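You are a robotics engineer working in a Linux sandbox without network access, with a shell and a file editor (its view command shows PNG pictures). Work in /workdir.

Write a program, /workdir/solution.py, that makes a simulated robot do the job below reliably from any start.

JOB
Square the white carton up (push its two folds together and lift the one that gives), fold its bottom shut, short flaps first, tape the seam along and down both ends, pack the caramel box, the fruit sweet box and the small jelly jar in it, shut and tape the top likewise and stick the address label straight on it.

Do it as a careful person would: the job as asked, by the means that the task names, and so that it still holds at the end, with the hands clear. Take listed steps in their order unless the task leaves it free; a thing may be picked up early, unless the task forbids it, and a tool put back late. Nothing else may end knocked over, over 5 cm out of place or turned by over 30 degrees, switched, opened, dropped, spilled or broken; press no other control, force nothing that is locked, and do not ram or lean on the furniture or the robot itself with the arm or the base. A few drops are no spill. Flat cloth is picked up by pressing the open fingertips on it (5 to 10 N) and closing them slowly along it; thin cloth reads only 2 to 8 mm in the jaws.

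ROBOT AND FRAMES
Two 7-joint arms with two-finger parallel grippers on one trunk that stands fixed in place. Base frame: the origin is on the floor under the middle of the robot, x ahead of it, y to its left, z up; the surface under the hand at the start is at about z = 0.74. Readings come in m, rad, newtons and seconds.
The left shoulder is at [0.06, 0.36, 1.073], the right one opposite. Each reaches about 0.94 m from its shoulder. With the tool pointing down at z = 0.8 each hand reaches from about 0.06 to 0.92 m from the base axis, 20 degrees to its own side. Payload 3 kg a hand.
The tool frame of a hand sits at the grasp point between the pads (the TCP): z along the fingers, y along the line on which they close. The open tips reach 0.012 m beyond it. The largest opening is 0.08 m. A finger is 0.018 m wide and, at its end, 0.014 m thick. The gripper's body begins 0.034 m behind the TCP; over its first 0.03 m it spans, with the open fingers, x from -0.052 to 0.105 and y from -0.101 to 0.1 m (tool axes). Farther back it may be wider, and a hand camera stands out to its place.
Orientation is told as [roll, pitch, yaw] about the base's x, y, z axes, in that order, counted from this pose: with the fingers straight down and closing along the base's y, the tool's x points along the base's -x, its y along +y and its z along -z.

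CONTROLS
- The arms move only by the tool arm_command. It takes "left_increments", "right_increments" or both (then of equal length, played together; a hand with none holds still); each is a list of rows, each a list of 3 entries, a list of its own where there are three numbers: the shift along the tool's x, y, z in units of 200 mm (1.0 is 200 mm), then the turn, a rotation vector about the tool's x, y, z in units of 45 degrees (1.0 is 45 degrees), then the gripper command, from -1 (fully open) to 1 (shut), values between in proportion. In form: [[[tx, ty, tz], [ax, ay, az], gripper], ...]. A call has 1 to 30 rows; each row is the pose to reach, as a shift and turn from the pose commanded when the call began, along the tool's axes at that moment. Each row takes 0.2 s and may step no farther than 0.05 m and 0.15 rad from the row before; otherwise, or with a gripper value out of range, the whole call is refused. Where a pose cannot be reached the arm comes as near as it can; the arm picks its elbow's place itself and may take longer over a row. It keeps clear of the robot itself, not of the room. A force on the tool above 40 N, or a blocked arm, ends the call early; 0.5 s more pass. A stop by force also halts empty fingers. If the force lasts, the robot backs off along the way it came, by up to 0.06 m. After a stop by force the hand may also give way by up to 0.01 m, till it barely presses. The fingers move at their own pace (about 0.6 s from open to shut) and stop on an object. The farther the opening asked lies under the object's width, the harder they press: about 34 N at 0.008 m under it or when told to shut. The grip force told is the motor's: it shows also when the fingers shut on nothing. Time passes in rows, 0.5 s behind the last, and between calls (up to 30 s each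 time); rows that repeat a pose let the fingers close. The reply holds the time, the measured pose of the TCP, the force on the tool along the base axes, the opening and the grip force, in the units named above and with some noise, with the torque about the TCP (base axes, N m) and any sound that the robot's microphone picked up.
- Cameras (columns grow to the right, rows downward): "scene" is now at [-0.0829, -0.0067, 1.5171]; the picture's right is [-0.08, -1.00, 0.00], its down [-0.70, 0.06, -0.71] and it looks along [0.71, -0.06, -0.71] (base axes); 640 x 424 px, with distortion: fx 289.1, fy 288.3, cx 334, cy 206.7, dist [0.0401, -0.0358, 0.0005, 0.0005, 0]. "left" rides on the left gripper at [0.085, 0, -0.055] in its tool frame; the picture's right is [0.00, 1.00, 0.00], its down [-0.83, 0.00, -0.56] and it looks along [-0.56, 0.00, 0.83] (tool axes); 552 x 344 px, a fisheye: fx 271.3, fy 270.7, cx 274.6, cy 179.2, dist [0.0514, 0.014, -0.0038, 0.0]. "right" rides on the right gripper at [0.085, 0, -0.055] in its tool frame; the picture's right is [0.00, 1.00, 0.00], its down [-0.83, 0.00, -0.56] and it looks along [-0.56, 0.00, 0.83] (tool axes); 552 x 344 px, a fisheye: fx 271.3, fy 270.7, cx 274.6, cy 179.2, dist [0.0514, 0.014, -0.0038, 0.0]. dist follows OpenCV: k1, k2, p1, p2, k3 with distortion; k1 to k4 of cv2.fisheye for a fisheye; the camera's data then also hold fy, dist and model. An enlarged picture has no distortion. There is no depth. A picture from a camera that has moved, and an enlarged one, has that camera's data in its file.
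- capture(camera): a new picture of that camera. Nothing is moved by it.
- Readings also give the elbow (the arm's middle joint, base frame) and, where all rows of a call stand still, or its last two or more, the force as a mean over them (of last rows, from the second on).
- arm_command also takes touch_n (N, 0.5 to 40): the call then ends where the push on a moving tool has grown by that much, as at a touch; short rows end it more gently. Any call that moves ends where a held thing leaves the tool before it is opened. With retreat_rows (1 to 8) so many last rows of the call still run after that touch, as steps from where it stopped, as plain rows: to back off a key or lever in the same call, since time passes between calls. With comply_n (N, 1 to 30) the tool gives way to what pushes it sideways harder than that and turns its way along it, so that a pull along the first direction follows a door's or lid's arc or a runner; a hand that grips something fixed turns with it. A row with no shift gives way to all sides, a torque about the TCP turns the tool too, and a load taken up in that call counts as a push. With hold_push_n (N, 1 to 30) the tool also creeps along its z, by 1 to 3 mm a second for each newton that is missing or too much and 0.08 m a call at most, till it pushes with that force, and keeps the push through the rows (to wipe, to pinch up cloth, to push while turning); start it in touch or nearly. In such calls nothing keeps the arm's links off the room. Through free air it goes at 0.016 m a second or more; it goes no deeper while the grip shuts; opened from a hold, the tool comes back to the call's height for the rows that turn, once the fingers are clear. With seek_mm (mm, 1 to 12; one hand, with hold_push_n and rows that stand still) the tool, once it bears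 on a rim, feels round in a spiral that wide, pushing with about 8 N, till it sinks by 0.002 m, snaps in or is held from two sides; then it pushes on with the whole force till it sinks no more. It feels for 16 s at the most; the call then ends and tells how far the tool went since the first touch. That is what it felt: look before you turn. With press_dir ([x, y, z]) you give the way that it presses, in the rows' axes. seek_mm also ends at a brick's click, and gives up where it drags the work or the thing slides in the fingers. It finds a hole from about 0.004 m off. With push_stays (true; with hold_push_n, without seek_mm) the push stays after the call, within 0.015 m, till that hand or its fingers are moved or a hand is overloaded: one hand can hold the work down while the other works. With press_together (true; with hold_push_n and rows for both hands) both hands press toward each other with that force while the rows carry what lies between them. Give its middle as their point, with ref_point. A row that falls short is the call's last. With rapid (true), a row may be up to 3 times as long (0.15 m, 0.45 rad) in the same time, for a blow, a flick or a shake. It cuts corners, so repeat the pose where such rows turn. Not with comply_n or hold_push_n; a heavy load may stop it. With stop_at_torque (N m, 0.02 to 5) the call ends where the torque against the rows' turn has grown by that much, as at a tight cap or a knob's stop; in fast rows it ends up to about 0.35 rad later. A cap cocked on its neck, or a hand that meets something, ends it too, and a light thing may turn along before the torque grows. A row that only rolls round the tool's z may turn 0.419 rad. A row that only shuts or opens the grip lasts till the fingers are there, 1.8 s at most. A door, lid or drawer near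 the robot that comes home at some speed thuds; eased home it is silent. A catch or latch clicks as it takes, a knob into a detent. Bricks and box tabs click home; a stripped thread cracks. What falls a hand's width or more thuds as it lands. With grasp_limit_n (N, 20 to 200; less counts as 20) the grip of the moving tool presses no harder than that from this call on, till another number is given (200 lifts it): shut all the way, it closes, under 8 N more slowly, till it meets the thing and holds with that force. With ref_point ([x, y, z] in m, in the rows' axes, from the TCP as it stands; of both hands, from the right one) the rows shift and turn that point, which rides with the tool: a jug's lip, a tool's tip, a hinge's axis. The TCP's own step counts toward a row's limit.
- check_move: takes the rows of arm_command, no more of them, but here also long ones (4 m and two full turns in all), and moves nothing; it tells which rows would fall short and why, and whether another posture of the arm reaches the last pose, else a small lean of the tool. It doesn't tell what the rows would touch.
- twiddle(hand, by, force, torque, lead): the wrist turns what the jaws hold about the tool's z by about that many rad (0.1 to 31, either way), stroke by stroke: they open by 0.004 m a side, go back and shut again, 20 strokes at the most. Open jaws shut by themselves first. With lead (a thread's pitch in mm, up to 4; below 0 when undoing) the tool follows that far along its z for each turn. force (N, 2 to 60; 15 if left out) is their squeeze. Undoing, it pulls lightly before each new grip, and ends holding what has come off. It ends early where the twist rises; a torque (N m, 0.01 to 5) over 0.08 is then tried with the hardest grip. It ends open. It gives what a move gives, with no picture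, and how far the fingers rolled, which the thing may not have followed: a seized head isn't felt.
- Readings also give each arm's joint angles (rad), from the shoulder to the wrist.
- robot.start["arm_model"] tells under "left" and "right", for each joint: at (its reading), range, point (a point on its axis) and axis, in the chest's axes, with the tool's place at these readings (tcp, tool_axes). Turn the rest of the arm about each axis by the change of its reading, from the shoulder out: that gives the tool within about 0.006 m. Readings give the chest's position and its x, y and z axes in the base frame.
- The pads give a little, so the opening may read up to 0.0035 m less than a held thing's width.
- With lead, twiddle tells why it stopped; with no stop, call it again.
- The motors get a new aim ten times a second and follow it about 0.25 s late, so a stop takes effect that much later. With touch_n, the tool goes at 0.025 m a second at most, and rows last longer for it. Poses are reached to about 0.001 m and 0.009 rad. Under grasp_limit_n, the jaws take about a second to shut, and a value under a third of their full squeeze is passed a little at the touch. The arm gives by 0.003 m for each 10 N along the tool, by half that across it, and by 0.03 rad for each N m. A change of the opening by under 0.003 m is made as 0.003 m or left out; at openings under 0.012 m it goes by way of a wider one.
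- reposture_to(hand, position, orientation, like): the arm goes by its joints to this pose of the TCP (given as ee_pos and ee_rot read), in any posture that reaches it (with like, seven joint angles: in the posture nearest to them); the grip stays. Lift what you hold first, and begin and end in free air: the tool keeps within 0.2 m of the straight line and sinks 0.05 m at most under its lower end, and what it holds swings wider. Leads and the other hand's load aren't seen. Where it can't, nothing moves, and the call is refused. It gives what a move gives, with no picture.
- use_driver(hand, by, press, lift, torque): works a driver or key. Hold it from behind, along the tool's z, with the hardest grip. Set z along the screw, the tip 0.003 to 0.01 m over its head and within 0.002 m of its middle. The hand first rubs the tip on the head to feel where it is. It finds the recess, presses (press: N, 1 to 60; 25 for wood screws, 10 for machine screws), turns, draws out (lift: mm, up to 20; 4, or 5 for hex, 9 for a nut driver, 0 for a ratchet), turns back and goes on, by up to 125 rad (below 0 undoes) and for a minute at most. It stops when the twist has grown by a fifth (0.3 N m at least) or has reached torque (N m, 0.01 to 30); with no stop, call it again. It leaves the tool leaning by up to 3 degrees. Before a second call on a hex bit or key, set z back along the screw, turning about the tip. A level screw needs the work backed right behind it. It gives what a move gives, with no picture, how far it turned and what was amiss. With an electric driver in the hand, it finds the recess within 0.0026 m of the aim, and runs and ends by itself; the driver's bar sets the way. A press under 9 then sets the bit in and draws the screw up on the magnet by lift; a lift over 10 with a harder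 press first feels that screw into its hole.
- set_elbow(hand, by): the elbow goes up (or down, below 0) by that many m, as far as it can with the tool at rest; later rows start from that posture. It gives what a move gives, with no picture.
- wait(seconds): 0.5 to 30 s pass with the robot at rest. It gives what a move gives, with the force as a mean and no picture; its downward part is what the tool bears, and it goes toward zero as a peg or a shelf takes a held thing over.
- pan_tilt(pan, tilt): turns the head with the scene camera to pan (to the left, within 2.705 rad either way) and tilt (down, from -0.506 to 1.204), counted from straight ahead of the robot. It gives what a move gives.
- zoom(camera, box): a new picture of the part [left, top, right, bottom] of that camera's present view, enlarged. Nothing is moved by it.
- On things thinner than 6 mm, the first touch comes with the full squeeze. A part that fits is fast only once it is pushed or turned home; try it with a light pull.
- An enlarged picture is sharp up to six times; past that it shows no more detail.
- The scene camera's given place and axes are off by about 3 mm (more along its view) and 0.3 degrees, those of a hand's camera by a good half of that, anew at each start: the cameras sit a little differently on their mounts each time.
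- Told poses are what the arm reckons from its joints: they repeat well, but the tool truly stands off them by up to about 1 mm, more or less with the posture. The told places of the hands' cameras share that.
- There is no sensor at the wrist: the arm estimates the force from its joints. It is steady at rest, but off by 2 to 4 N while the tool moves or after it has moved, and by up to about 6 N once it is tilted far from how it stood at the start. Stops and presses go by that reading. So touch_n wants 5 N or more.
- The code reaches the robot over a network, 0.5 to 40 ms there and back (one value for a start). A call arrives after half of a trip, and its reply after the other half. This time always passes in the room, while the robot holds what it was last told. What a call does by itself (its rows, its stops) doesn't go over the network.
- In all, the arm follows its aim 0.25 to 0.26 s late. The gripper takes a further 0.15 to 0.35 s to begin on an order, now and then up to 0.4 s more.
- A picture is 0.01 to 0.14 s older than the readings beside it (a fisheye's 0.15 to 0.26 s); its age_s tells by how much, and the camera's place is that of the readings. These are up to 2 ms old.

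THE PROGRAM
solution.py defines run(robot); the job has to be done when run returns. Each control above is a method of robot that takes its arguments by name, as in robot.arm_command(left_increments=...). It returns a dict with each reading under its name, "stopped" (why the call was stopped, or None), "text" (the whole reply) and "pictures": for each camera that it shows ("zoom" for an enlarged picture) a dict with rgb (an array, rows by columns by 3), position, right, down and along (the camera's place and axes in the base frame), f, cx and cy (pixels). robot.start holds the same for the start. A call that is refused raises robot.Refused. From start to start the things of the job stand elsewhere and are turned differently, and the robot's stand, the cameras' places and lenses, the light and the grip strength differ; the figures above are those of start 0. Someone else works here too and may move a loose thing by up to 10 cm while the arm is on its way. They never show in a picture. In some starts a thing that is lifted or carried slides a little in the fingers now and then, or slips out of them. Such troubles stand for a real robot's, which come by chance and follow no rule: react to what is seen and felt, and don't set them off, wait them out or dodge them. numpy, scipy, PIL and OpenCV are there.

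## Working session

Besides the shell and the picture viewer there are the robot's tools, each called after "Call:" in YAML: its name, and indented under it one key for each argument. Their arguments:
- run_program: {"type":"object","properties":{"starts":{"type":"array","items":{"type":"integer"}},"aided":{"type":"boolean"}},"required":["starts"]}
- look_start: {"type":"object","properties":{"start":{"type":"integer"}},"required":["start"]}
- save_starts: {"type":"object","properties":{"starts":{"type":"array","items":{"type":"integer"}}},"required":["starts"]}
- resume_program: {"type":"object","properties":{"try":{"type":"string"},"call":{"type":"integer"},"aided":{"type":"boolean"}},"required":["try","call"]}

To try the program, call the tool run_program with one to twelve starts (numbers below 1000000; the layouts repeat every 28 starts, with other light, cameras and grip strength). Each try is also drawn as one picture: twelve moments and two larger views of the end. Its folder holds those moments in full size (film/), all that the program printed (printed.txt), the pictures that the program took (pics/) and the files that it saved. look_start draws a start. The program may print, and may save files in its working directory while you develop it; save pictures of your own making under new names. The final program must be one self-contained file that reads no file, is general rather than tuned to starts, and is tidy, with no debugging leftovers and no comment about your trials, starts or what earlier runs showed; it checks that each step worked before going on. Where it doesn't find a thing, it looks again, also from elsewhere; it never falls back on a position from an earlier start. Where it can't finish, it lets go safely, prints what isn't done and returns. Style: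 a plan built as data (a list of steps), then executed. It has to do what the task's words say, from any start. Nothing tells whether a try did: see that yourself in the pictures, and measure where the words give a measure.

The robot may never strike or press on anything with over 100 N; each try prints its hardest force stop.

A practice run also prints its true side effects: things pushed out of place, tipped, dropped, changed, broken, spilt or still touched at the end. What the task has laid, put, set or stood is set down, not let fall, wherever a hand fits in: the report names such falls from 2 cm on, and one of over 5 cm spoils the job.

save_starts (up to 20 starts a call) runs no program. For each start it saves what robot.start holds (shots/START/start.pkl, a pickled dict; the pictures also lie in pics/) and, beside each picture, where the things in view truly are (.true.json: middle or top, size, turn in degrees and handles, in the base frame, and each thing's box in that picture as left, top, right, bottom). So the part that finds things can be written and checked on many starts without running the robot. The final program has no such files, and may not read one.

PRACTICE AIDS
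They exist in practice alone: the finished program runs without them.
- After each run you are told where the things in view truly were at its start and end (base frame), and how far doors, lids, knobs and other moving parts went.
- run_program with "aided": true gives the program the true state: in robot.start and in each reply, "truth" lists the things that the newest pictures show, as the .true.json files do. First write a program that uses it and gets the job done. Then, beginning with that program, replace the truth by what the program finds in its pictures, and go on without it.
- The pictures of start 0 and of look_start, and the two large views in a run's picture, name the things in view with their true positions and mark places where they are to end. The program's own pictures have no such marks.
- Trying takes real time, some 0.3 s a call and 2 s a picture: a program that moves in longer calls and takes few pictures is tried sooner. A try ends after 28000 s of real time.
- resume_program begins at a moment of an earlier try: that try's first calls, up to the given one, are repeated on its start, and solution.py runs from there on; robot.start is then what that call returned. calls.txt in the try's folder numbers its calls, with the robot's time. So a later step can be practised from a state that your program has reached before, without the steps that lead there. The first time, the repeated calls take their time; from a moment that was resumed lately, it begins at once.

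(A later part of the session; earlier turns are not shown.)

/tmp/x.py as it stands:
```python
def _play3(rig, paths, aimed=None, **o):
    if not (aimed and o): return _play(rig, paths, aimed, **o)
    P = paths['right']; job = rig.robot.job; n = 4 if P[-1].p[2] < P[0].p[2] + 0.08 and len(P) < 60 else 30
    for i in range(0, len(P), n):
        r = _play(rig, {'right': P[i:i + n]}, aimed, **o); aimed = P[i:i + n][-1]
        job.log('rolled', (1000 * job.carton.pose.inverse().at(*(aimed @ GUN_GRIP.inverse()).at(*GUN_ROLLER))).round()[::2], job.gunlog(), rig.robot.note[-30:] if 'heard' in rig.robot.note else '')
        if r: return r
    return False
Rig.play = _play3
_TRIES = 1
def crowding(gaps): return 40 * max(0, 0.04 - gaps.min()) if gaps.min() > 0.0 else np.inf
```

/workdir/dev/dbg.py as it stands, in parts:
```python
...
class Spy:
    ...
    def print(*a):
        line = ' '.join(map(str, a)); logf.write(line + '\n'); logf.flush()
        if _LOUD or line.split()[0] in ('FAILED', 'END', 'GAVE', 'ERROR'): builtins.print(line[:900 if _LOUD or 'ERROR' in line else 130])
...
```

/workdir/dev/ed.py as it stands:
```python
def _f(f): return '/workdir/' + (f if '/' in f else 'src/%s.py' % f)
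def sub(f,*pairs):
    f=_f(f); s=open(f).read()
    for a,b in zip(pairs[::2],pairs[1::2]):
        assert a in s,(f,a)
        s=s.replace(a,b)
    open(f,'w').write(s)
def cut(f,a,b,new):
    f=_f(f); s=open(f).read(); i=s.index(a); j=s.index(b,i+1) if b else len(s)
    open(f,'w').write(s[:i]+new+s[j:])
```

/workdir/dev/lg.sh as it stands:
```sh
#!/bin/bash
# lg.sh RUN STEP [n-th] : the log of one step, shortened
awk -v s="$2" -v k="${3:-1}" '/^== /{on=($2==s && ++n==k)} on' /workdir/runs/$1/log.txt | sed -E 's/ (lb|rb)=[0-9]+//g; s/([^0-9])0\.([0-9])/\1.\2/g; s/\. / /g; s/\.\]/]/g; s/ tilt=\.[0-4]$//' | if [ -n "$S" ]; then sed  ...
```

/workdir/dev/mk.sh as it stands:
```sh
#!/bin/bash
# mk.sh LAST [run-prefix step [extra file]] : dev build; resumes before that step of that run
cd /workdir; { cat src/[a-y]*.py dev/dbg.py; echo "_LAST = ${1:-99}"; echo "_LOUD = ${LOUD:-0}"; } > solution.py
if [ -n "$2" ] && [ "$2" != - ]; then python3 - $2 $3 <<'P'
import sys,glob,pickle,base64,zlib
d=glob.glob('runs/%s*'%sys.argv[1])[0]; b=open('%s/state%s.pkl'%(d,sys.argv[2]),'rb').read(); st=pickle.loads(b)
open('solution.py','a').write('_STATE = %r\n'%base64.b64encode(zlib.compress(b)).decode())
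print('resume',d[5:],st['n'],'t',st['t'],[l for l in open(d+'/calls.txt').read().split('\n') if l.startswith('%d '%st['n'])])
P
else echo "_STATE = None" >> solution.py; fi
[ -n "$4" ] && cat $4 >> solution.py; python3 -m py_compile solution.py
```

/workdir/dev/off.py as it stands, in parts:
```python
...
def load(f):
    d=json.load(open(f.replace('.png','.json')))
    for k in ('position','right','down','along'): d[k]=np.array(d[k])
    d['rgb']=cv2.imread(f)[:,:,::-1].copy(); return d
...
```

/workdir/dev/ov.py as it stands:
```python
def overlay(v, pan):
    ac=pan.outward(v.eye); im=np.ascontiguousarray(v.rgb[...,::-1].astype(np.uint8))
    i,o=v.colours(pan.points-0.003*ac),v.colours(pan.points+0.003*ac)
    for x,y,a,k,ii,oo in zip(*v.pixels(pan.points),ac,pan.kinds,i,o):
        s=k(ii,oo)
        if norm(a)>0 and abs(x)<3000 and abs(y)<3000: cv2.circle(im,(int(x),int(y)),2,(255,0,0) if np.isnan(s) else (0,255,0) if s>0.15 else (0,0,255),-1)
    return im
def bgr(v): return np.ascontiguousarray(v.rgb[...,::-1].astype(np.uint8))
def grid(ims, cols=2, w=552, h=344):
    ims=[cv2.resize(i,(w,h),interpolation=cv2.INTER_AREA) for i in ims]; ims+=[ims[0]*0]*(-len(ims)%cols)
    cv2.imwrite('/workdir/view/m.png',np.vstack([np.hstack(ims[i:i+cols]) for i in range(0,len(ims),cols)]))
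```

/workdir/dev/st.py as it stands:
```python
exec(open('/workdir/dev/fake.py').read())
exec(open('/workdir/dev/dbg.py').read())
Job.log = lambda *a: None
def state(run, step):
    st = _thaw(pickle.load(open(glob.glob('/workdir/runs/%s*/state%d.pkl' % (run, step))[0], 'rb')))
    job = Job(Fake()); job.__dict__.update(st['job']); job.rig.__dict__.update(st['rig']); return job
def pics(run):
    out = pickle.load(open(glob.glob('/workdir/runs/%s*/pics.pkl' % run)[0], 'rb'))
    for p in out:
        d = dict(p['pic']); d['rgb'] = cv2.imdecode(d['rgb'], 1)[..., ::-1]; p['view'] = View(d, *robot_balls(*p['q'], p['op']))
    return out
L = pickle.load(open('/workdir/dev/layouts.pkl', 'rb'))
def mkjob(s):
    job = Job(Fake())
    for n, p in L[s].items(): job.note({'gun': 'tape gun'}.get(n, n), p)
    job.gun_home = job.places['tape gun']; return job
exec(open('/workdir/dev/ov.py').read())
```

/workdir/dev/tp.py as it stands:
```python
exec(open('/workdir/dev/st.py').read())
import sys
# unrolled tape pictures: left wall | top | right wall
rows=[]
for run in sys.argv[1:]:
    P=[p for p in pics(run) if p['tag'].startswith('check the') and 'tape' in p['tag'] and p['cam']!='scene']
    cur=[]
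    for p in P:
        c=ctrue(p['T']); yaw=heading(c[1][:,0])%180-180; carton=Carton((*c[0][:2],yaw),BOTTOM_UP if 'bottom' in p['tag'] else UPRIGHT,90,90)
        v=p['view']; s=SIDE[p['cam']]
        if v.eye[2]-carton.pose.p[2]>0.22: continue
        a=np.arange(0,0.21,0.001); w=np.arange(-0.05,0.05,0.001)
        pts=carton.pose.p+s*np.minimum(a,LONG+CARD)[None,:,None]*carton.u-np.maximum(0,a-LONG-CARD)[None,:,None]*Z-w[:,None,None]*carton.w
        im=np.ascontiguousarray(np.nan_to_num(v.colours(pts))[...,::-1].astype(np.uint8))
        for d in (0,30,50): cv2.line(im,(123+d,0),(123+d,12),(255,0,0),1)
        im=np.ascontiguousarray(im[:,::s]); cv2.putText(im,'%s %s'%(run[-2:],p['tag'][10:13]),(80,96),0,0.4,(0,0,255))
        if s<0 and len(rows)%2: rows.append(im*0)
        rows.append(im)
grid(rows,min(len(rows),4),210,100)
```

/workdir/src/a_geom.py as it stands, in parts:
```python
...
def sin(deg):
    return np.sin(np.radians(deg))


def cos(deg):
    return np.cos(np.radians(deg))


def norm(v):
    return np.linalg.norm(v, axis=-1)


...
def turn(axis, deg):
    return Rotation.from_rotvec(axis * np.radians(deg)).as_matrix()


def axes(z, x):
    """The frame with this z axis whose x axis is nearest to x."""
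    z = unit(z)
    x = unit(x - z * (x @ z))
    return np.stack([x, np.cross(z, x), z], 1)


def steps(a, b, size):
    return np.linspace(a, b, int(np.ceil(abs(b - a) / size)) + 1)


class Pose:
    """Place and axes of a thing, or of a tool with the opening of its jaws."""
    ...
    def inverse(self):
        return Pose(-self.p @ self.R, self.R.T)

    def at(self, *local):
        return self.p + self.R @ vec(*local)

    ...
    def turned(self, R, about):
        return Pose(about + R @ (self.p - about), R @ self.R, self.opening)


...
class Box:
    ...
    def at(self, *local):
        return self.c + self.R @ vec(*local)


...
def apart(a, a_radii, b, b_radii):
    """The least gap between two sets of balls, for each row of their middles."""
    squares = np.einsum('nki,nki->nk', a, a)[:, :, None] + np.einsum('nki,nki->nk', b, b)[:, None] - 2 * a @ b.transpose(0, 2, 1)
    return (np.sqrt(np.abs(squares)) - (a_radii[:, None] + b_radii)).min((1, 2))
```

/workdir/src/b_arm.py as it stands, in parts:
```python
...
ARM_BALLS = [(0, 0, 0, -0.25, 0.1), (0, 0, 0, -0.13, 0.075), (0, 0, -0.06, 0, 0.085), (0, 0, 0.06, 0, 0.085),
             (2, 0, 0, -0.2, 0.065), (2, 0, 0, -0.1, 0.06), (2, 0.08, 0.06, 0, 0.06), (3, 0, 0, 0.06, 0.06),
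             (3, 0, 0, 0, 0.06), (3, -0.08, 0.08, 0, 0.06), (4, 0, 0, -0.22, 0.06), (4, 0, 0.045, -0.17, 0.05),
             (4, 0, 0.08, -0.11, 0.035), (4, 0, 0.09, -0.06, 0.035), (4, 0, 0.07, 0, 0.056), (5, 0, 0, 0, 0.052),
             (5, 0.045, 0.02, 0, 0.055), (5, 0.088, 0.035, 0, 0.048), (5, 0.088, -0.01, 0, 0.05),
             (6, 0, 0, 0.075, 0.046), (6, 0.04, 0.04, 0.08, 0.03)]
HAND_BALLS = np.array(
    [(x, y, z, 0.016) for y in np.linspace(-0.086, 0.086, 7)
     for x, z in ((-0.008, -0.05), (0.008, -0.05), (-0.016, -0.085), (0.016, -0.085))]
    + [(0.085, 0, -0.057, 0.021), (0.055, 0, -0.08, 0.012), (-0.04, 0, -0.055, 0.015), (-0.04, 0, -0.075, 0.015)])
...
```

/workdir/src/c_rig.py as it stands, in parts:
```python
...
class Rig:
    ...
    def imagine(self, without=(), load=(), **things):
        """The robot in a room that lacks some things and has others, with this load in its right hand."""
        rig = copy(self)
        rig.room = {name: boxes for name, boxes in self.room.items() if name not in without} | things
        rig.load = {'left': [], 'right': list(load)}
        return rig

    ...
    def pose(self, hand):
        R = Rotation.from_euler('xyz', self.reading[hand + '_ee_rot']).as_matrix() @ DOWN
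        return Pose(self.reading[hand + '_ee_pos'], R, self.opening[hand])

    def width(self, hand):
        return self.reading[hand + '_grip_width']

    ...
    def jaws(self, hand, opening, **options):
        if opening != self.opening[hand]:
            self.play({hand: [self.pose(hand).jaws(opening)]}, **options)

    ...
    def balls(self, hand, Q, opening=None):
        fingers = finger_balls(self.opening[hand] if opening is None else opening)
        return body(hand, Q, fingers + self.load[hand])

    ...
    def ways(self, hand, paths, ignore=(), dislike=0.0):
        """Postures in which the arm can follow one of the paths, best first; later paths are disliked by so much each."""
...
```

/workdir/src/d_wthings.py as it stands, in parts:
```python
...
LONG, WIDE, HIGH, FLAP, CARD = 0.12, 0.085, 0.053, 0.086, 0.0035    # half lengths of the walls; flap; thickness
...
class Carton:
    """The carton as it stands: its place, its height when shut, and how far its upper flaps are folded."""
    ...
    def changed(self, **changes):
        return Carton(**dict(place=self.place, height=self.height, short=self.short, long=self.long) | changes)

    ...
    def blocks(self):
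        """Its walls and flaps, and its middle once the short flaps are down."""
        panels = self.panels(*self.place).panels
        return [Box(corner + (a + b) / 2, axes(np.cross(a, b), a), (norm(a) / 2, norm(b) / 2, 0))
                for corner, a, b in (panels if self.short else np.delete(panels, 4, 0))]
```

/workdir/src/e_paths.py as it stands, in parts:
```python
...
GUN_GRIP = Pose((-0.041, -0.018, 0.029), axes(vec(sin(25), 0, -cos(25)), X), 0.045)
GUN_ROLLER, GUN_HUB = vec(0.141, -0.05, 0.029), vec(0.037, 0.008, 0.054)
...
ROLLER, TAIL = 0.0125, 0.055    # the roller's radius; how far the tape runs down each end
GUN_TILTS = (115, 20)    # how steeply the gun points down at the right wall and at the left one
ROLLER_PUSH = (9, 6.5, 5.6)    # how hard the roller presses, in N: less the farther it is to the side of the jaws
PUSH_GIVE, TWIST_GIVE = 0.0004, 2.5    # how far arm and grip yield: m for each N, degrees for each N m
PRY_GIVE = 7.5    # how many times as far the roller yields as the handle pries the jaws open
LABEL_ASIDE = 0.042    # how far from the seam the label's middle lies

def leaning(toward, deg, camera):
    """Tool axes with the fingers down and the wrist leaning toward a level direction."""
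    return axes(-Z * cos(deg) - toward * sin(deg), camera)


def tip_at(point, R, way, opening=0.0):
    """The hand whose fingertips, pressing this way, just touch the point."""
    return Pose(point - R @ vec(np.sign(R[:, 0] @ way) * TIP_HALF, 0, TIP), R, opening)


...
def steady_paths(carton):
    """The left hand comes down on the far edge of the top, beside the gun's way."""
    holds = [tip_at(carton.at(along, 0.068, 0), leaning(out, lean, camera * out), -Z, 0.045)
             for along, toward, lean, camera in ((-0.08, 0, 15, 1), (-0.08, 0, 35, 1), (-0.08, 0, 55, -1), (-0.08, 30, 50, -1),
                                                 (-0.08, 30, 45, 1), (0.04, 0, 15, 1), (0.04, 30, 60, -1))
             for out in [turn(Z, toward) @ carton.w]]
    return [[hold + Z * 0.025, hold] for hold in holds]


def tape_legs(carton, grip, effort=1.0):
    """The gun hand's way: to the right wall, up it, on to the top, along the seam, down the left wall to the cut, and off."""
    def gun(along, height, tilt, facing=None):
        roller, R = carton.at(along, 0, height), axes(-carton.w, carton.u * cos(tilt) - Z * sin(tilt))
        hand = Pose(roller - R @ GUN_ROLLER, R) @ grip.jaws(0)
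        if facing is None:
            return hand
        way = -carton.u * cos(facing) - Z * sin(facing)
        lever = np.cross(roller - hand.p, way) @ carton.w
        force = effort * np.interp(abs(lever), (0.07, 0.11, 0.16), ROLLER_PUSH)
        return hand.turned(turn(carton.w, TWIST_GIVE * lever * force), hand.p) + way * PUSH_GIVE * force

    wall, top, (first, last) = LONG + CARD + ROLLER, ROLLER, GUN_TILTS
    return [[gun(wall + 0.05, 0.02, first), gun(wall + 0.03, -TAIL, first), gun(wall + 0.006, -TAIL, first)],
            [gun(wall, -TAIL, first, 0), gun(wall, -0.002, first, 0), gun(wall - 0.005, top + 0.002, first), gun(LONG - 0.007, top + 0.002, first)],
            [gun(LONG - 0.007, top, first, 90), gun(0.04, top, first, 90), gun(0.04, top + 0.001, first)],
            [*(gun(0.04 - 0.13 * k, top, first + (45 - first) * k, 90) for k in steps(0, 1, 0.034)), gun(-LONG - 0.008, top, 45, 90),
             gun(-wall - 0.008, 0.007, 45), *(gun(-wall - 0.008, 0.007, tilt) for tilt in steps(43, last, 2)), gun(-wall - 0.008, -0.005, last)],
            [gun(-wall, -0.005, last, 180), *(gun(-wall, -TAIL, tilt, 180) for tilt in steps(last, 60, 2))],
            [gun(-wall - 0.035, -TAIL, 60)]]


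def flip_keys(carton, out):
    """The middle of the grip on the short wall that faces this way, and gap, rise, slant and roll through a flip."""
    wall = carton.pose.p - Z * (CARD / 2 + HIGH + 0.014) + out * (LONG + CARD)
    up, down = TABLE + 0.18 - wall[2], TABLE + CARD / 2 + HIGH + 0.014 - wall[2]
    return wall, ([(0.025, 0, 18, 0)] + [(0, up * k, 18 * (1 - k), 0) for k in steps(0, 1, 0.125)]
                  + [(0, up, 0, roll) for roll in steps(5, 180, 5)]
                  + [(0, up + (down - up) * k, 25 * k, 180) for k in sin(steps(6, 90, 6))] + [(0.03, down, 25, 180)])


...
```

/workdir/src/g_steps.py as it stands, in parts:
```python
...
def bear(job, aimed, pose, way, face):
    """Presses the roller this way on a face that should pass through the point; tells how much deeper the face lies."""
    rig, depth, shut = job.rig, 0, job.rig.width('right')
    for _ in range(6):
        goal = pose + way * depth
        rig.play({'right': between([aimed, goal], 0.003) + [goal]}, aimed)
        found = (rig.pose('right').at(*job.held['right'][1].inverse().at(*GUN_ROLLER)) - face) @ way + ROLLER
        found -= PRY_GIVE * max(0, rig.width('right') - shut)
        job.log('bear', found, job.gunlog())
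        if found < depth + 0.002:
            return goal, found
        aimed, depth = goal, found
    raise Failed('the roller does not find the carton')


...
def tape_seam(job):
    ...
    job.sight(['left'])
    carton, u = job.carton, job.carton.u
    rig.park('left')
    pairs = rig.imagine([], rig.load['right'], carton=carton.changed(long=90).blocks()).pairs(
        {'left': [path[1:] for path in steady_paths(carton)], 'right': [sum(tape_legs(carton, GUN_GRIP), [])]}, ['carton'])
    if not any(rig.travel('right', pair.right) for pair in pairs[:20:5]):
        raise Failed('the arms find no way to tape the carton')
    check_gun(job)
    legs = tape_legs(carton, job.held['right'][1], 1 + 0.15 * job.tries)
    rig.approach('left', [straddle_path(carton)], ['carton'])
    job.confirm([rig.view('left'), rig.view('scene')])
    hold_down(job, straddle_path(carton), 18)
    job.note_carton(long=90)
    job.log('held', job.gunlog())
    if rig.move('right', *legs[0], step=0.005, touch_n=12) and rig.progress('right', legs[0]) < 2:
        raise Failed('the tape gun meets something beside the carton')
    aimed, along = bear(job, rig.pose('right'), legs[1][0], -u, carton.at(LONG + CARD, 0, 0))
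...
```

View /workdir/view/m.png

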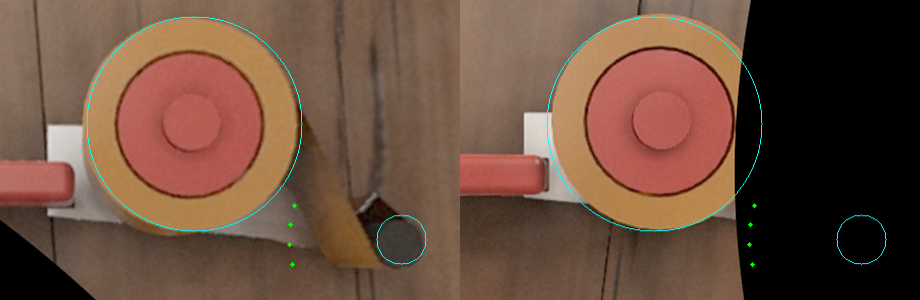

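```bash
cd /workdir && export OMP_NUM_THREADS=1 && cat > /tmp/e.py <<'E'
exec(open('dev/ed.py').read())
sub('e_paths', "GUN_TILTS = (115, 20)", "GUN_TILTS = (88, 20)", "gun(wall + 0.05, 0.02, first)", "gun(wall + 0.04, 0.02, first)")
E
python3 /tmp/e.py; dev/mk.sh 13 069_start23 11 /tmp/x.py
```

```text
resume 069_start23 180 t 392.2 ['180 392.2 s arm_command']
```

Call:
resume_program:
  try: "069_start23"
  call: 180
  aided: true

```text
start 23: the program ran to its end; ended at 551 s after 88 calls; force stops 0; side effects: none; picture: runs/072_start23/film.png
truly, at the start (base frame, m): white carton middle [0.632, 0.153, 0.742], turned -80.0 degrees; caramel box middle [0.644, 0.353, 0.757], turned -37.0 degrees; white carton inside top [0.586, 0.144, 0.828], turned -80.0 degrees; fruit sweet box middle [0.562, 0.469, 0.755], turned 99.0 degrees; small jelly jar middle [0.737, 0.413, 0.769], turned -138.0 degrees; address label middle [0.741, -0.358, 0.815], turned -100.0 degrees; white carton back bottom flap middle [0.569, -0.032, 0.752], turned to 0.0 degrees (shut 90.0, open 0.0); white carton back wall middle [0.663, -0.014, 0.752], turned to 178.0 degrees (shut 90.0, open 0.0); white carton front bottom flap middle [0.538, 0.135, 0.742], turned to 0.0 degrees (shut 90.0, open 0.0); white carton left bottom flap middle [0.535, 0.171, 0.749], turned to 0.0 degrees (shut 90.0, open 0.0); white carton left wall middle [0.626, 0.187, 0.749], turned to 2.0 degrees (shut 90.0, open 0.0); white carton back top flap middle [0.758, 0.003, 0.752], turned to 0.0 degrees (shut 90.0, open 0.0); white carton front top flap middle [0.727, 0.17, 0.742], turned to 0.0 degrees (shut 90.0, open 0.0); white carton left top flap middle [0.717, 0.204, 0.749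], turned to 0.0 degrees (shut 90.0, open 0.0); red tape gun middle [0.807, -0.164, 0.769], turned 3.0 degrees
truly, at the end (base frame, m): white carton middle [0.523, 0.053, 0.879], turned -58.0 degrees; caramel box middle [0.452, 0.686, 0.757], turned 10.0 degrees; white carton inside top [0.596, 0.099, 0.926], turned -58.0 degrees; fruit sweet box middle [0.517, 0.598, 0.755], turned -170.0 degrees; small jelly jar middle [0.76, 0.743, 0.769], turned -127.0 degrees; address label middle [0.741, -0.358, 0.815], turned -100.0 degrees
truly, parts that move: white carton back bottom flap turns from 90 (shut) to 0 (open) degrees: 0 at the start, 0 to 90.7 on the way, 90.7 at the end; white carton back wall turns from 90 (shut) to 0 (open) degrees: 178 at the start, 90.9 to 178 on the way, 90.9 at the end; white carton front bottom flap turns from 90 (shut) to 0 (open) degrees: 0 at the start, 0 to 90.9 on the way, 90.9 at the end; white carton left bottom flap turns from 90 (shut) to 0 (open) degrees: 0 at the start, 0 to 105.3 on the way, 103.8 at the end; white carton left wall turns from 90 (shut) to 0 (open) degrees: 2 at the start, 2 to 89.1 on the way, 89.1 at the end; white carton back top flap turns from 90 (shut) to 0 (open) degrees: 0 at the start, 0 to 1.1 on the way, 1.1 at the end; white carton front top flap turns from 90 (shut) to 0 (open) degrees: 0 at the start, 0 to 1.1 on the way, 0.2 at the end; white carton left top flap turns from 90 (shut) to 0 (open) degrees: 0 at the start, 0 to 0 on the way, -0 at the end
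FAILED 13 #264 the tape does not cover the seam and both ends []
GAVE UP
END #268 real 189
```

```bash
cd /workdir && S=1 W=170 dev/lg.sh 072_start23 11 | sed -E 's/ F \[[^]]*\]/ F/; s/ off / /; s/ [fb]b=91//g; s/\] [^[]*\[?[^[]*\] heard/] /; s/ G=2.//' | tail -n +4 | head -26; S=1 dev/lg.sh 072_start23 13
```

```text
#193 confirm [.597 .096] [-57.1 -1.9 0 .2 -2.7 -2.3] .90 ERR 1,-1/.4 bb=42 fb=42
#195 held rol [177 1 20] w=22.0 M=.23 [-0 -1 -2] F [ 2 1 -0] bb=86 fb=86
#197 bear .0039 rol [132 0 -54] w=22.0 M=-.52 [-1 0 -2] F [ 5 2 -1]
#198 bear .0029 rol [129 1 -54] w=22.6 M=-.57 [-0 0 -2] F [ 6 2 -2]
#199 rolled [123 -38] rol [129 0 -41] w=22.6 M=-.54 [-1 -0 -2] F [ 5 2 -2]
#200 rolled [123 -19] rol [129 -0 -20] w=22.6 M=-.50 [-0 0 -2] F [ 5 2 -0]
#201 rolled [123 0] rol [128 -0 -1] w=22.6 M=-.38 [-1 0 -1] F [ 4 -0 -2]
#202 rolled [128 16] rol [129 0 15] w=22.0 M=.19 [-0 -1 -1] F [ 1 0 -3]
#203 rolled [110 16] rol [111 0 15] w=22.0 M=.24 [ 1 -0 -2] F [ 2 1 -1]
#204 bear .0015 rol [112 -0 12] w=22.0 M=.19 [-0 -1 -1] F [2 2 7]
#205 rolled [97 8] rol [99 -1 12] w=22.0 M=.27 [ 0 -1 -2] F [ 4 2 10]
#206 rolled [78 8] rol [79 -1 12] w=22.0 M=.35 [-0 -1 -2] : rip F [ 4 1 11]
#207 rolled [58 8] rol [59 -1 12] w=22.0 M=.31 [-0 -1 -1] : rip F [ 5 2 11]
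#208 rolled [39 8] rol [40 -1 12] w=22.0 M=.41 [ 0 -0 -1] : rip F [ 5 4 11]
#209 rolled [37 13] rol [38 -0 12] w=22.0 M=.41 [ 1 -1 -1] F [3 1 1]
  reposture by .34
#217 steady 3 1.5 .0077 F [2 0 2]
#220 rolled [-29 8] rol [-26 -0 12] : rip, rip, rip, rip F [ 4 1 10]
#221 rolled [-96 6] rol [-93 -1 10] : rip, rip, rip F [2 2 6]
#222 rolled [-148 6] rol [-148 0 5] w=22.0 M=.54 [ 0 -1 -1] : rip F [2 2 0]
#223 rolled [-148 -6] rol [-147 -1 -6] w=22.0 M=.49 [ 1 -2 -0] F [ 2 2 -0]
#224 bear .0001 rol [-137 -1 -3] w=22.3 M=.90 [ 1 -1 -2] F [-4 3 2]
#225 rolled [-134 -15] rol [-137 -1 -17] w=22.3 M=.89 [ 1 -2 -1] : rip F [-3 1 1]
#226 rolled [-134 -33] rol [-137 -2 -35] w=22.3 M=.86 [ 0 -1 -1] F [-2 1 1]
#227 rolled [-134 -51] rol [-137 -1 -52] w=22.3 M=.69 [ 1 -1 -1] : rip F [-1 2 1]
#228 rolled [-134 -51] rol [-136 -0 -52] w=22.3 M=.74 [ 1 -2 -1] F [ 1 2 -1]
== 13 check the bottom tape #252 t=526 real 170
#260 sight [.597 .098] [-57.5 -.5 -.1 -1.6 .8 .8] .77 ERR -0,-0/.1 fb=91
#262 tape 1.0832406 F [ 1 -1 -0] [0 1 3] fb=91
#264 tape -.017294392 F [ 1 -2 -1] [ 0 -1 2] fb=91
FAILED 13 #264 the tape does not cover the seam and both ends []
GAVE UP
END #268 real 189
```

```bash
cd /workdir && export OMP_NUM_THREADS=1; python3 dev/tp.py 072_start23
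```

```text
(no output)
```

View /workdir/view/m.png

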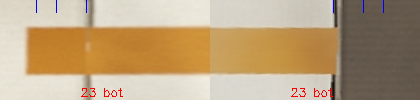

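```bash
cd /workdir && export OMP_NUM_THREADS=1 && cat > /tmp/e.py <<'E'
exec(open('dev/ed.py').read())
sub('e_paths', "GUN_TILTS = (88, 20)", "GUN_TILTS = (126, 24)", "gun(wall + 0.04, 0.02, first)", "gun(wall + 0.06, 0.02, first)")
E
python3 /tmp/e.py; dev/mk.sh 13 069_start23 11 /tmp/x.py
```

```text
resume 069_start23 180 t 392.2 ['180 392.2 s arm_command']
```

Call:
resume_program:
  try: "069_start23"
  call: 180
  aided: true

```text
start 23: the program ran to its end; ended at 547 s after 85 calls; force stops 0; side effects: none; picture: runs/073_start23/film.png
truly, at the start (base frame, m): white carton middle [0.632, 0.153, 0.742], turned -80.0 degrees; caramel box middle [0.644, 0.353, 0.757], turned -37.0 degrees; white carton inside top [0.586, 0.144, 0.828], turned -80.0 degrees; fruit sweet box middle [0.562, 0.469, 0.755], turned 99.0 degrees; small jelly jar middle [0.737, 0.413, 0.769], turned -138.0 degrees; address label middle [0.741, -0.358, 0.815], turned -100.0 degrees; white carton back bottom flap middle [0.569, -0.032, 0.752], turned to 0.0 degrees (shut 90.0, open 0.0); white carton back wall middle [0.663, -0.014, 0.752], turned to 178.0 degrees (shut 90.0, open 0.0); white carton front bottom flap middle [0.538, 0.135, 0.742], turned to 0.0 degrees (shut 90.0, open 0.0); white carton left bottom flap middle [0.535, 0.171, 0.749], turned to 0.0 degrees (shut 90.0, open 0.0); white carton left wall middle [0.626, 0.187, 0.749], turned to 2.0 degrees (shut 90.0, open 0.0); white carton back top flap middle [0.758, 0.003, 0.752], turned to 0.0 degrees (shut 90.0, open 0.0); white carton front top flap middle [0.727, 0.17, 0.742], turned to 0.0 degrees (shut 90.0, open 0.0); white carton left top flap middle [0.717, 0.204, 0.749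], turned to 0.0 degrees (shut 90.0, open 0.0); red tape gun middle [0.807, -0.164, 0.769], turned 3.0 degrees
truly, at the end (base frame, m): white carton middle [0.523, 0.052, 0.879], turned -57.0 degrees; caramel box middle [0.452, 0.686, 0.757], turned 10.0 degrees; white carton inside top [0.596, 0.099, 0.926], turned -57.0 degrees; fruit sweet box middle [0.517, 0.598, 0.755], turned -170.0 degrees; small jelly jar middle [0.76, 0.743, 0.769], turned -127.0 degrees; address label middle [0.741, -0.358, 0.815], turned -100.0 degrees
truly, parts that move: white carton back bottom flap turns from 90 (shut) to 0 (open) degrees: 0 at the start, 0 to 90.7 on the way, 90.7 at the end; white carton back wall turns from 90 (shut) to 0 (open) degrees: 178 at the start, 90.9 to 178 on the way, 90.9 at the end; white carton front bottom flap turns from 90 (shut) to 0 (open) degrees: 0 at the start, 0 to 90.9 on the way, 90.8 at the end; white carton left bottom flap turns from 90 (shut) to 0 (open) degrees: 0 at the start, 0 to 103.8 on the way, 103.8 at the end; white carton left wall turns from 90 (shut) to 0 (open) degrees: 2 at the start, 2 to 89.1 on the way, 89.1 at the end; white carton back top flap turns from 90 (shut) to 0 (open) degrees: 0 at the start, 0 to 0.9 on the way, 0.9 at the end; white carton front top flap turns from 90 (shut) to 0 (open) degrees: 0 at the start, 0 to 1.1 on the way, 0.4 at the end; white carton left top flap turns from 90 (shut) to 0 (open) degrees: 0 at the start, 0 to 0 on the way, -0 at the end
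FAILED 13 #262 the tape does not cover the seam and both ends []
GAVE UP
END #265 real 194
```

```bash
cd /workdir && S=1 W=170 dev/lg.sh 073_start23 11 | sed -E 's/ F \[[^]]*\]/ F/; s/ off / /; s/ [fb]b=91//g; s/\] [^[]*\[?[^[]*\] heard/] /; s/ G=2.//' | tail -n +5 | head -24; S=1 dev/lg.sh 073_start23 13
```

```text
#195 held rol [196 -1 21] w=22.0 M=-.10 [-0 -1 -2] F [ 1 2 -2] bb=84 fb=84
#197 bear .003 rol [134 0 -53] w=22.0 M=-.49 [-1 -1 -2] F [ 6 1 -1]
#198 bear .0024 rol [132 1 -52] w=22.3 M=-.62 [-1 0 -1] F [ 6 -1 -1]
#199 rolled [127 -35] rol [131 0 -39] w=22.3 M=-.44 [-1 -0 -2] F [ 5 1 -3]
#200 rolled [127 -16] rol [131 0 -18] w=22.3 M=-.52 [-0 0 -2] F [ 4 1 -4]
#201 rolled [127 4] rol [130 -0 1] w=22.3 M=-.40 [-1 -0 -1] F [ 6 1 -3]
#202 rolled [129 15] rol [129 1 15] w=22.0 M=-.13 [ 0 -1 -2] F [ 1 -0 -2]
#203 rolled [111 15] rol [112 -0 15] w=22.0 M=-.12 [ 0 -0 -2] F [ 3 2 -1]
#204 bear .0031 rol [113 0 10] w=22.0 M=.56 [ 0 -1 -1] F [4 2 7]
#205 bear .0038 rol [113 -0 7] w=22.3 M=.53 [ 1 -2 -1] F [2 1 6]
#206 rolled [101 3] rol [98 0 6] w=22.6 M=.69 [ 1 -2 -1] : rip F [2 3 5]
#207 rolled [82 3] rol [78 -0 6] w=22.6 M=.67 [ 1 -3 -1] : rip F [ 4 -1 4]
#208 rolled [62 3] rol [59 0 6] w=22.6 M=.76 [ 1 -3 -1] : rip F [ 4 -0 2]
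#209 rolled [43 3] rol [40 0 6] w=22.6 M=.65 [ 1 -2 -1] : rip F [4 1 3]
#210 rolled [38 11] rol [38 -1 10] w=22.0 M=.15 [ 0 -1 -1] F [ 2 -0 -1]
#215 steady 3 1.6 .0074 F [ 2 -0 -1]
#218 rolled [0 5] rol [-3 0 7] : rip, rip F [4 1 8]
#219 rolled [-50 6] rol [-46 1 10] w=22.3 M=-.33 [-2 0 -1] : rip F [ 4 1 15]
#220 rolled [-97 4] rol [-93 1 5] : rip, rip, rip F [3 2 7]
#221 rolled [-147 4] rol [-147 0 1] w=22.6 M=.51 [-1 -2 -1] : rip F [1 4 2]
#222 rolled [-147 -8] rol [-148 1 -12] w=22.6 M=.48 [ 0 -2 -0] F [ 0 2 -0]
#223 bear .006 rol [-134 0 -7] w=22.6 M=.66 [-1 -2 0] F [1 0 1]
#224 bear .0037 rol [-131 0 -8] w=23.2 M=.86 [ 0 -3 1] F [-2 2 -1]
#225 rolled [-130 -19] rol [-131 0 -22] w=23.2 M=.84 [ 0 -3 1] F [-1 2 1]
== 13 check the bottom tape #252 t=528 real 178
#260 sight [.596 .098] [-57.5 -.4 1 -1.9 1.4 2 ] .77 ERR -0,0/-.0
#262 tape -.024743319 F [ 1 -1 0] [-0 -1 4]
FAILED 13 #262 the tape does not cover the seam and both ends []
GAVE UP
END #265 real 194
```

```bash
cd /workdir && export OMP_NUM_THREADS=1; S=1 W=170 dev/lg.sh 073_start23 11 | sed -E 's/ F \[[^]]*\]/ F/; s/ off / /; s/ [fb]b=91//g; s/\] [^[]*\[?[^[]*\] heard/] /; s/ G=2.//' | tail -n +29 | head -4; for s in 20 5 9 10 1 2 11 15; do grep -h -E "bear" runs/069_start$s/log.txt | head -2 | sed -E "s/ F \[[^]]*\]/ F/; s/ th=.*//; s/^/$s /"; done; cat > /tmp/t1.py <<'E'
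exec(open('/workdir/dev/st.py').read())
ims=[]
for run in ('073_start23','069_start23','069_start5'):
    P=[p for p in pics(run) if p['tag']=='check the bottom tape' and p['cam']=='right']
    for p in P[:1]+([q for q in pics(run) if q['cam']=='left'][-1:] if '073' in run else []):
        ims+=[bgr(p['view'])[40:260,130:420]]
grid(ims,4,290,220)
E
python3 /tmp/t1.py
```

```text
#226 rolled [-130 -39] rol [-131 1 -43] w=23.2 M=.95 [-0 -3 1] F [-1 2 3]
#227 rolled [-130 -54] rol [-131 1 -58] w=23.2 M=.97 [ 1 -3 0] F [-3 2 0]
#228 rolled [-129 -54] rol [-130 1 -58] w=23.2 M=.75 [ 0 -3 0] F [-2 3 -1]
#229 rolled [-129 -54] rol [-129 1 -57] w=23.2 M=.70 [ 0 -3 1] F [-1 3 -2]
20 #183 bear -0.0003 rol [134. -1. -55.] w=22.2 M=-1.06 off [-3. -0. -1.] F [ 4. -1. -3.] lb=102 rb=101
20 #185 bear 0.0024 rol [115. -0. 9.] w=22.0 M=0.20 off [-2. -1. -1.] F [ 1. -1. 4.] lb=102 rb=101
5 #243 bear 0.0081 rol [128. -1. -49.] w=22.0 M=-0.03 off [ 0. -1. -2.] F [-3. -4. -9.] lb=104 rb=100
5 #244 bear 0.01 rol [126. -1. -52.] w=22.0 M=-0.68 off [ 0. -1. -2.] F [ 2. -4. -8.] lb=104 rb=100
9 #203 bear 0.0005 rol [135. 0. -53.] w=22.1 M=-0.72 off [ 2. -1. -1.] F [ 7. 1. -2.] lb=103 rb=101
9 #205 bear 0.0011 rol [114. 1. 12.] w=22.0 M=0.67 off [ 2. -1. -1.] F [2. 3. 6.] lb=103 rb=101
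10 #202 bear 0.0014 rol [134. -0. -53.] w=22.0 M=-1.11 off [-2. -0. 1.] F [ 2. 1. -6.] fb=91 lb=100 rb=103
10 #204 bear 0.0015 rol [112. 0. 10.] w=22.0 M=0.22 off [-1. -1. 0.] F [-1. 0. 1.] fb=91 lb=100 rb=103
1 #242 bear -0.0015 rol [137. 1. -57.] w=22.0 M=-0.87 off [ 1. -0. -0.] F [ 8. -1. -2.] lb=104 rb=100
1 #244 bear -0.0007 rol [113. -1. 12.] w=22.0 M=0.81 off [ 0. -0. -1.] F [2. 2. 5.] lb=104 rb=100
2 #245 bear 0.0021 rol [134. -0. -52.] w=22.1 M=-0.77 off [ 1. -1. -1.] F [ 5. -1. -6.] lb=98 rb=103
2 #246 bear 0.0023 rol [134. -0. -54.] w=22.1 M=-0.97 off [ 1. -1. -1.] F [ 7. -1. -6.] lb=98 rb=103
11 #185 bear -0.0022 rol [138. 0. -54.] w=22.1 M=-1.11 off [ 2. 0. -0.] F [ 8. 1. -6.] bb=91 lb=99 rb=104
11 #187 bear -0.0012 rol [115. 0. 14.] w=22.1 M=0.61 off [ 2. 0. -1.] F [-0. 0. 4.] bb=91 lb=99 rb=104
15 #203 bear 0.001 rol [135. 1. -53.] w=22.0 M=-0.89 off [-1. -1. 0.] F [ 5. -2. -6.] lb=100 rb=104
15 #205 bear 0.0016 rol [113. 1. 11.] w=22.0 M=0.60 off [-1. -1. 0.] F [ 0. -1. -0.] lb=100 rb=104
```

View /workdir/view/m.png

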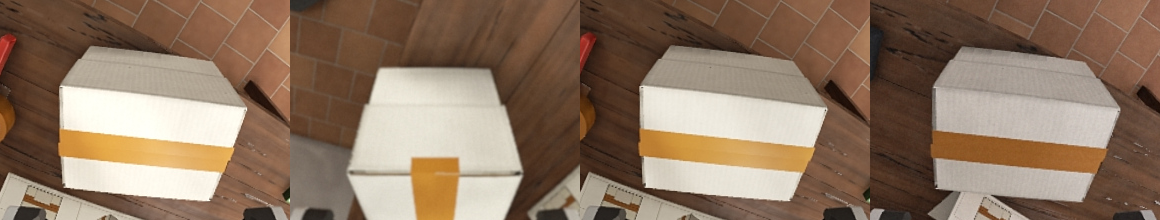

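```bash
cd /workdir && export OMP_NUM_THREADS=1 && cat > /tmp/t1.py <<'E'
exec(open('/workdir/dev/st.py').read())
job=state('069_start23',11); carton=job.carton.changed(long=90)
t=job.rig.imagine([],job.rig.load['right'],carton=carton.blocks())
for GUN_TILTS in ((110,35),(110,20),(110,10),(110,0)):
    path=sum(tape_legs(carton,GUN_GRIP),[])
    R=t.ways('right',[path],['carton','arm']); Ls=t.ways('left',[p[1:] for p in steady_paths(carton)],['carton','arm'])
    res=[]
    for r in R[:16:2]:
        b,rb=t.balls('right',r.track,0)
        for l in Ls:
            a,ra=t.balls('left',l.track[-1:],l.opening)
            d=norm(b[:,:,None]-a[0][None,None])-rb[:,None]-ra
            k=np.unravel_index(d.argmin(),d.shape); res.append((round(float(d.min()),3),round(float(l.cost),1),round(float(r.cost),1),l.index,'%d/%d'%(k[0],len(b)),int(k[1]),int(k[2])))
    print(GUN_TILTS,len(R),[max(x for x in res if x[3]==i) for i in sorted({x[3] for x in res})])
print(len(ARM_BALLS),len(HAND_BALLS))
E
python3 /tmp/t1.py
```

```text
(110, 35) 12 [(-0.027, 1.5, 1.6, 0, '43/70', 64, 13), (0.003, 0.7, 1.6, 1, '55/70', 17, 2), (0.016, 1.5, 1.6, 2, '37/70', 61, 49), (0.007, 1.5, 1.6, 3, '36/70', 61, 49), (0.004, 1.6, 1.6, 4, '54/70', 57, 45), (-0.025, 1.5, 1.6, 5, '29/70', 64, 14), (0.01, 0.3, 1.6, 6, '55/70', 17, 3)]
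(110, 20) 12 [(-0.042, 1.5, 1.6, 0, '59/85', 17, 2), (-0.006, 0.4, 1.6, 1, '59/85', 17, 3), (-0.001, 0.2, 1.6, 2, '59/85', 17, 3), (0.007, 1.4, 1.6, 3, '36/85', 61, 49), (0.004, 1.5, 1.6, 4, '68/85', 58, 45), (-0.04, 0.4, 1.6, 5, '58/85', 63, 7), (-0.008, 0.3, 1.6, 6, '59/85', 17, 3)]
(110, 10) 12 [(-0.044, 1.5, 1.6, 0, '60/95', 17, 2), (-0.007, 0.4, 1.6, 1, '60/95', 17, 3), (-0.002, 0.2, 1.6, 2, '60/95', 17, 3), (0.007, 1.4, 1.6, 3, '36/95', 61, 49), (0.004, 1.5, 1.6, 4, '78/95', 58, 45), (-0.04, 0.4, 1.6, 5, '58/95', 63, 7), (-0.009, 0.3, 1.6, 6, '60/95', 17, 3)]
(110, 0) 12 [(-0.044, 1.5, 1.7, 0, '60/105', 17, 2), (-0.007, 0.4, 1.7, 1, '60/105', 17, 3), (-0.002, 0.2, 1.7, 2, '60/105', 17, 3), (0.001, 1.4, 1.7, 3, '70/105', 17, 1), (0.001, 1.5, 1.7, 4, '70/105', 17, 1), (-0.04, 0.4, 1.7, 5, '58/105', 63, 7), (-0.009, 0.3, 1.7, 6, '60/105', 17, 3)]
21 32
```

```bash
cd /workdir && export OMP_NUM_THREADS=1 && cat > /tmp/e.py <<'E'
exec(open('dev/ed.py').read())
cut('e_paths', "def tape_legs(", "def flip_keys", '''def tape_legs(carton, grip, extra=0.0):
    """The gun hand's way: to the right wall, up it, on to the top, along the seam, down the left wall to the cut, and off.

    On the walls the hand presses deeper and deeper, by the extra depth in all, since the jaws yield as it goes.
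    """
    def gun(along, height, tilt, facing=None):
        roller, R = carton.at(along, 0, height), axes(-carton.w, carton.u * cos(tilt) - Z * sin(tilt))
        hand = Pose(roller - R @ GUN_ROLLER, R) @ grip.jaws(0)
        if facing is None:
            return hand
        way = -carton.u * cos(facing) - Z * sin(facing)
        lever = np.cross(roller - hand.p, way) @ carton.w
        force = np.interp(abs(lever), (0.07, 0.11, 0.16), ROLLER_PUSH)
        return hand.turned(turn(carton.w, TWIST_GIVE * lever * force), hand.p) + way * PUSH_GIVE * force

    wall, top, (first, middle, last, cut) = LONG + CARD + ROLLER, ROLLER, GUN_TILTS
    return [[gun(wall + 0.05, 0.02, first), gun(wall + 0.03, -TAIL, first), gun(wall + 0.006, -TAIL, first)],
            [gun(wall, -TAIL, first, 0), gun(wall - extra / 3, -TAIL, first, 0), gun(wall - extra, -0.006, first, 0),
             gun(wall + 0.004, -0.002, first), gun(wall - 0.003, top + 0.002, first), gun(LONG - 0.007, top + 0.002, first)],
            [gun(LONG - 0.007, top, first, 90), gun(0.04, top, first, 90), gun(0.04, top + 0.001, first)],
            [*(gun(0.04 - 0.13 * k, top, first + (middle - first) * k, 90) for k in steps(0, 1, 0.034)), gun(-LONG - 0.006, top, middle, 90),
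             gun(-LONG - 0.008, top + 0.003, middle), gun(-wall - 0.008, 0.009, last), gun(-wall - 0.008, -0.007, last)],
            [gun(-wall, -0.007, last, 180), gun(extra / 3 - wall, -TAIL, last, 180), *(gun(-wall, -TAIL, tilt, 180) for tilt in steps(last, cut, 2))],
            [gun(-wall - 0.035, -TAIL, cut)]]


''')
cut('e_paths', "GUN_TILTS = ", "ROLLER_PUSH = ", "GUN_TILTS = (110, 26, 10, 60)    # how far the gun points down: at the right wall, at the seam's end, at the left wall, to cut\n")
sub('e_paths', "(-0.08, 0, 55, -1), (-0.08, 30, 50, -1),", "(-0.08, 0, 60, -1), (-0.08, 30, 60, -1),", "(0.04, 30, 60, -1))", "(0.04, 30, 65, -1))")
sub('g_steps', "1 + 0.15 * job.tries)", "np.interp(rig.reading['right_grasp_force'], (22, 34), (0.009, 0.002)) + 0.002 * job.tries)",
 "        found -= PRY_GIVE * max(0, rig.width('right') - shut)\n", "        found -= max(0, rig.width('right') - shut) * norm(np.cross(roller - rig.pose('right').p, way)) / PAD\n",
 "        found = (rig.pose('right').at(*job.held['right'][1].inverse().at(*GUN_ROLLER)) - face) @ way + ROLLER\n",
 "        roller = (rig.pose('right') @ job.held['right'][1].inverse()).at(*GUN_ROLLER)\n        found = (roller - face) @ way + ROLLER\n")
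cut('e_paths', "PRY_GIVE = ", "LABEL_ASIDE", "PAD = 0.025    # the length over which the pads bear on the gun's handle\n")
E
python3 /tmp/e.py; sed -i '/def crowding/d' /tmp/x.py; sed -i 's/for GUN_TILTS in .*:/for _ in [0]:/' /tmp/t1.py; python3 /tmp/t1.py; dev/mk.sh 13 069_start23 11 /tmp/x.py
```

```text
(110, 26, 10, 60) 14 [(-0.039, 1.5, 1.6, 0, '48/81', 17, 2), (-0.003, 0.4, 1.6, 1, '48/81', 17, 3), (0.0, 0.3, 1.6, 2, '47/81', 17, 4), (0.015, 0.2, 1.6, 3, '72/81', 61, 22), (0.004, 1.5, 1.6, 4, '64/81', 58, 45), (-0.039, 0.4, 1.6, 5, '31/81', 64, 13), (-0.001, 0.3, 1.6, 6, '48/81', 17, 3)]
21 32
resume 069_start23 180 t 392.2 ['180 392.2 s arm_command']
```

Call:
resume_program:
  try: "069_start23"
  call: 180
  aided: true

```text
start 23: the program ran to its end; ended at 423 s after 18 calls; force stops 0; side effects: none; picture: runs/074_start23/film.png
truly, at the start (base frame, m): white carton middle [0.632, 0.153, 0.742], turned -80.0 degrees; caramel box middle [0.644, 0.353, 0.757], turned -37.0 degrees; white carton inside top [0.586, 0.144, 0.828], turned -80.0 degrees; fruit sweet box middle [0.562, 0.469, 0.755], turned 99.0 degrees; small jelly jar middle [0.737, 0.413, 0.769], turned -138.0 degrees; address label middle [0.741, -0.358, 0.815], turned -100.0 degrees; white carton back bottom flap middle [0.569, -0.032, 0.752], turned to 0.0 degrees (shut 90.0, open 0.0); white carton back wall middle [0.663, -0.014, 0.752], turned to 178.0 degrees (shut 90.0, open 0.0); white carton front bottom flap middle [0.538, 0.135, 0.742], turned to 0.0 degrees (shut 90.0, open 0.0); white carton left bottom flap middle [0.535, 0.171, 0.749], turned to 0.0 degrees (shut 90.0, open 0.0); white carton left wall middle [0.626, 0.187, 0.749], turned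 to 2.0 degrees (shut 90.0, open 0.0); white carton back top flap middle [0.758, 0.003, 0.752], turned to 0.0 degrees (shut 90.0, open 0.0); white carton front top flap middle [0.727, 0.17, 0.742], turned to 0.0 degrees (shut 90.0, open 0.0); white carton left top flap middle [0.717, 0.204, 0.749], turned to 0.0 degrees (shut 90.0, open 0.0); red tape gun middle [0.807, -0.164, 0.769], turned 3.0 degrees
truly, at the end (base frame, m): white carton middle [0.522, 0.052, 0.879], turned -58.0 degrees; caramel box middle [0.452, 0.686, 0.757], turned 10.0 degrees; white carton inside top [0.595, 0.099, 0.926], turned -58.0 degrees; fruit sweet box middle [0.517, 0.598, 0.755], turned -170.0 degrees; small jelly jar middle [0.76, 0.743, 0.769], turned -127.0 degrees; address label middle [0.741, -0.358, 0.815], turned -100.0 degrees
truly, parts that move: white carton back bottom flap turns from 90 (shut) to 0 (open) degrees: 0 at the start, 0 to 42 on the way, 42 at the end; white carton back wall turns from 90 (shut) to 0 (open) degrees: 178 at the start, 90.9 to 178 on the way, 90.9 at the end; white carton front bottom flap turns from 90 (shut) to 0 (open) degrees: 0 at the start, 0 to 42.2 on the way, 42.2 at the end; white carton left bottom flap turns from 90 (shut) to 0 (open) degrees: 0 at the start, 0 to 103.8 on the way, 103.8 at the end; white carton left wall turns from 90 (shut) to 0 (open) degrees: 2 at the start, 2 to 89.1 on the way, 89.1 at the end; white carton back top flap turns from 90 (shut) to 0 (open) degrees: 0 at the start, 0 to 0.3 on the way, 0.3 at the end; white carton front top flap turns from 90 (shut) to 0 (open) degrees: 0 at the start, 0 to 1.1 on the way, 1.1 at the end; white carton left top flap turns from 90 (shut) to 0 (open) degrees: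 0 at the start, 0 to 0 on the way, 0 at the end
FAILED 11 #184 the arms find no way to tape the carton []
GAVE UP
END #198 real 33
```

```bash
cd /workdir && S=1 W=170 dev/lg.sh 074_start23 11 | sed -E 's/ F \[[^]]*\]/ F/; s/ off / /; s/ [fb]b=91//g; s/\] [^[]*\[?[^[]*\] heard/] /; s/ G=2.//' | tail -n +5 | head -32; S=1 dev/lg.sh 074_start23 13
```

```text
END #198 real 33
```

```bash
cd /workdir && export OMP_NUM_THREADS=1 && cat > /tmp/t1.py <<'E'
exec(open('/workdir/dev/st.py').read())
import sys
job=state('069_start23',11)
res={}
for place,height in eval(sys.argv[1]):
    carton=Carton(place,height,90,90)
    t=job.rig.imagine(['leaflet','label'],job.rig.load['right'],carton=carton.blocks())
    R=t.ways('right',[sum(tape_legs(carton,GUN_GRIP),[])],['carton','arm'])
    B=[t.balls('right',r.track[len(r.track)//5::2],0) for r in R[:6:3]]
    for along,toward,lean,camera in product((-0.08,-0.04,0.0),(10,30,45),(40,55,68),(1,-1)):
        out=turn(Z,toward)@carton.w
        hold=tip_at(carton.at(along,0.066,0),leaning(out,lean,camera*out),-Z,0.03)
        best=(-0.1,-9)
        for l in t.ways('left',[[hold]],['carton','arm'])[:16:2]:
            for b in B: best=max(best,(round(min(apart(*b,*t.balls('left',l.track[-1:],l.opening)).min(),0.05),3),-round(l.cost,1)))
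        res.setdefault((along,toward,lean,camera),[]).append(tuple(map(float,best)))
for k,v in sorted(res.items(),key=lambda kv:-sum(x[0] for x in kv[1]))[:9]: print(k,v)
print()
E
python3 /tmp/t1.py "[((.596,.098,-57.5),BOTTOM_UP),((.55,.03,-57),BOTTOM_UP)]" > /tmp/o1 & python3 /tmp/t1.py "[((.596,.098,-57.5),UPRIGHT),((.55,.03,-57),UPRIGHT)]" > /tmp/o2; wait; cat /tmp/o1 /tmp/o2
```

```text
(-0.08, 10, 55, -1) [(0.012, -0.2), (0.005, -0.3)]
(-0.08, 30, 55, -1) [(0.003, -0.2), (0.009, -0.3)]
(-0.08, 30, 68, -1) [(0.01, -0.3), (0.001, -0.3)]
(-0.04, 30, 55, -1) [(0.004, -0.2), (0.007, -0.3)]
(-0.08, 10, 68, -1) [(0.005, -0.3), (-0.001, -0.3)]
(-0.04, 10, 55, -1) [(0.006, -0.2), (-0.003, -0.3)]
(-0.08, 10, 55, 1) [(0.013, -0.4), (-0.011, -0.4)]
(-0.08, 10, 40, 1) [(0.004, -0.4), (-0.004, -0.4)]
(0.0, 30, 55, 1) [(0.004, -0.4), (-0.006, -0.4)]

(-0.08, 10, 40, 1) [(-0.002, -0.4), (-0.002, -0.3)]
(-0.08, 10, 55, 1) [(-0.002, -0.4), (-0.002, -0.4)]
(-0.08, 10, 55, -1) [(-0.002, -0.2), (-0.002, -0.2)]
(-0.08, 10, 68, 1) [(-0.002, -0.4), (-0.002, -0.4)]
(-0.08, 10, 68, -1) [(-0.002, -0.3), (-0.002, -0.2)]
(-0.08, 30, 40, 1) [(-0.002, -0.3), (-0.002, -0.3)]
(-0.08, 30, 55, 1) [(-0.002, -0.4), (-0.002, -0.4)]
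(-0.08, 30, 55, -1) [(-0.002, -0.2), (-0.002, -0.2)]
(-0.08, 30, 68, 1) [(-0.002, -0.4), (-0.002, -0.4)]
```

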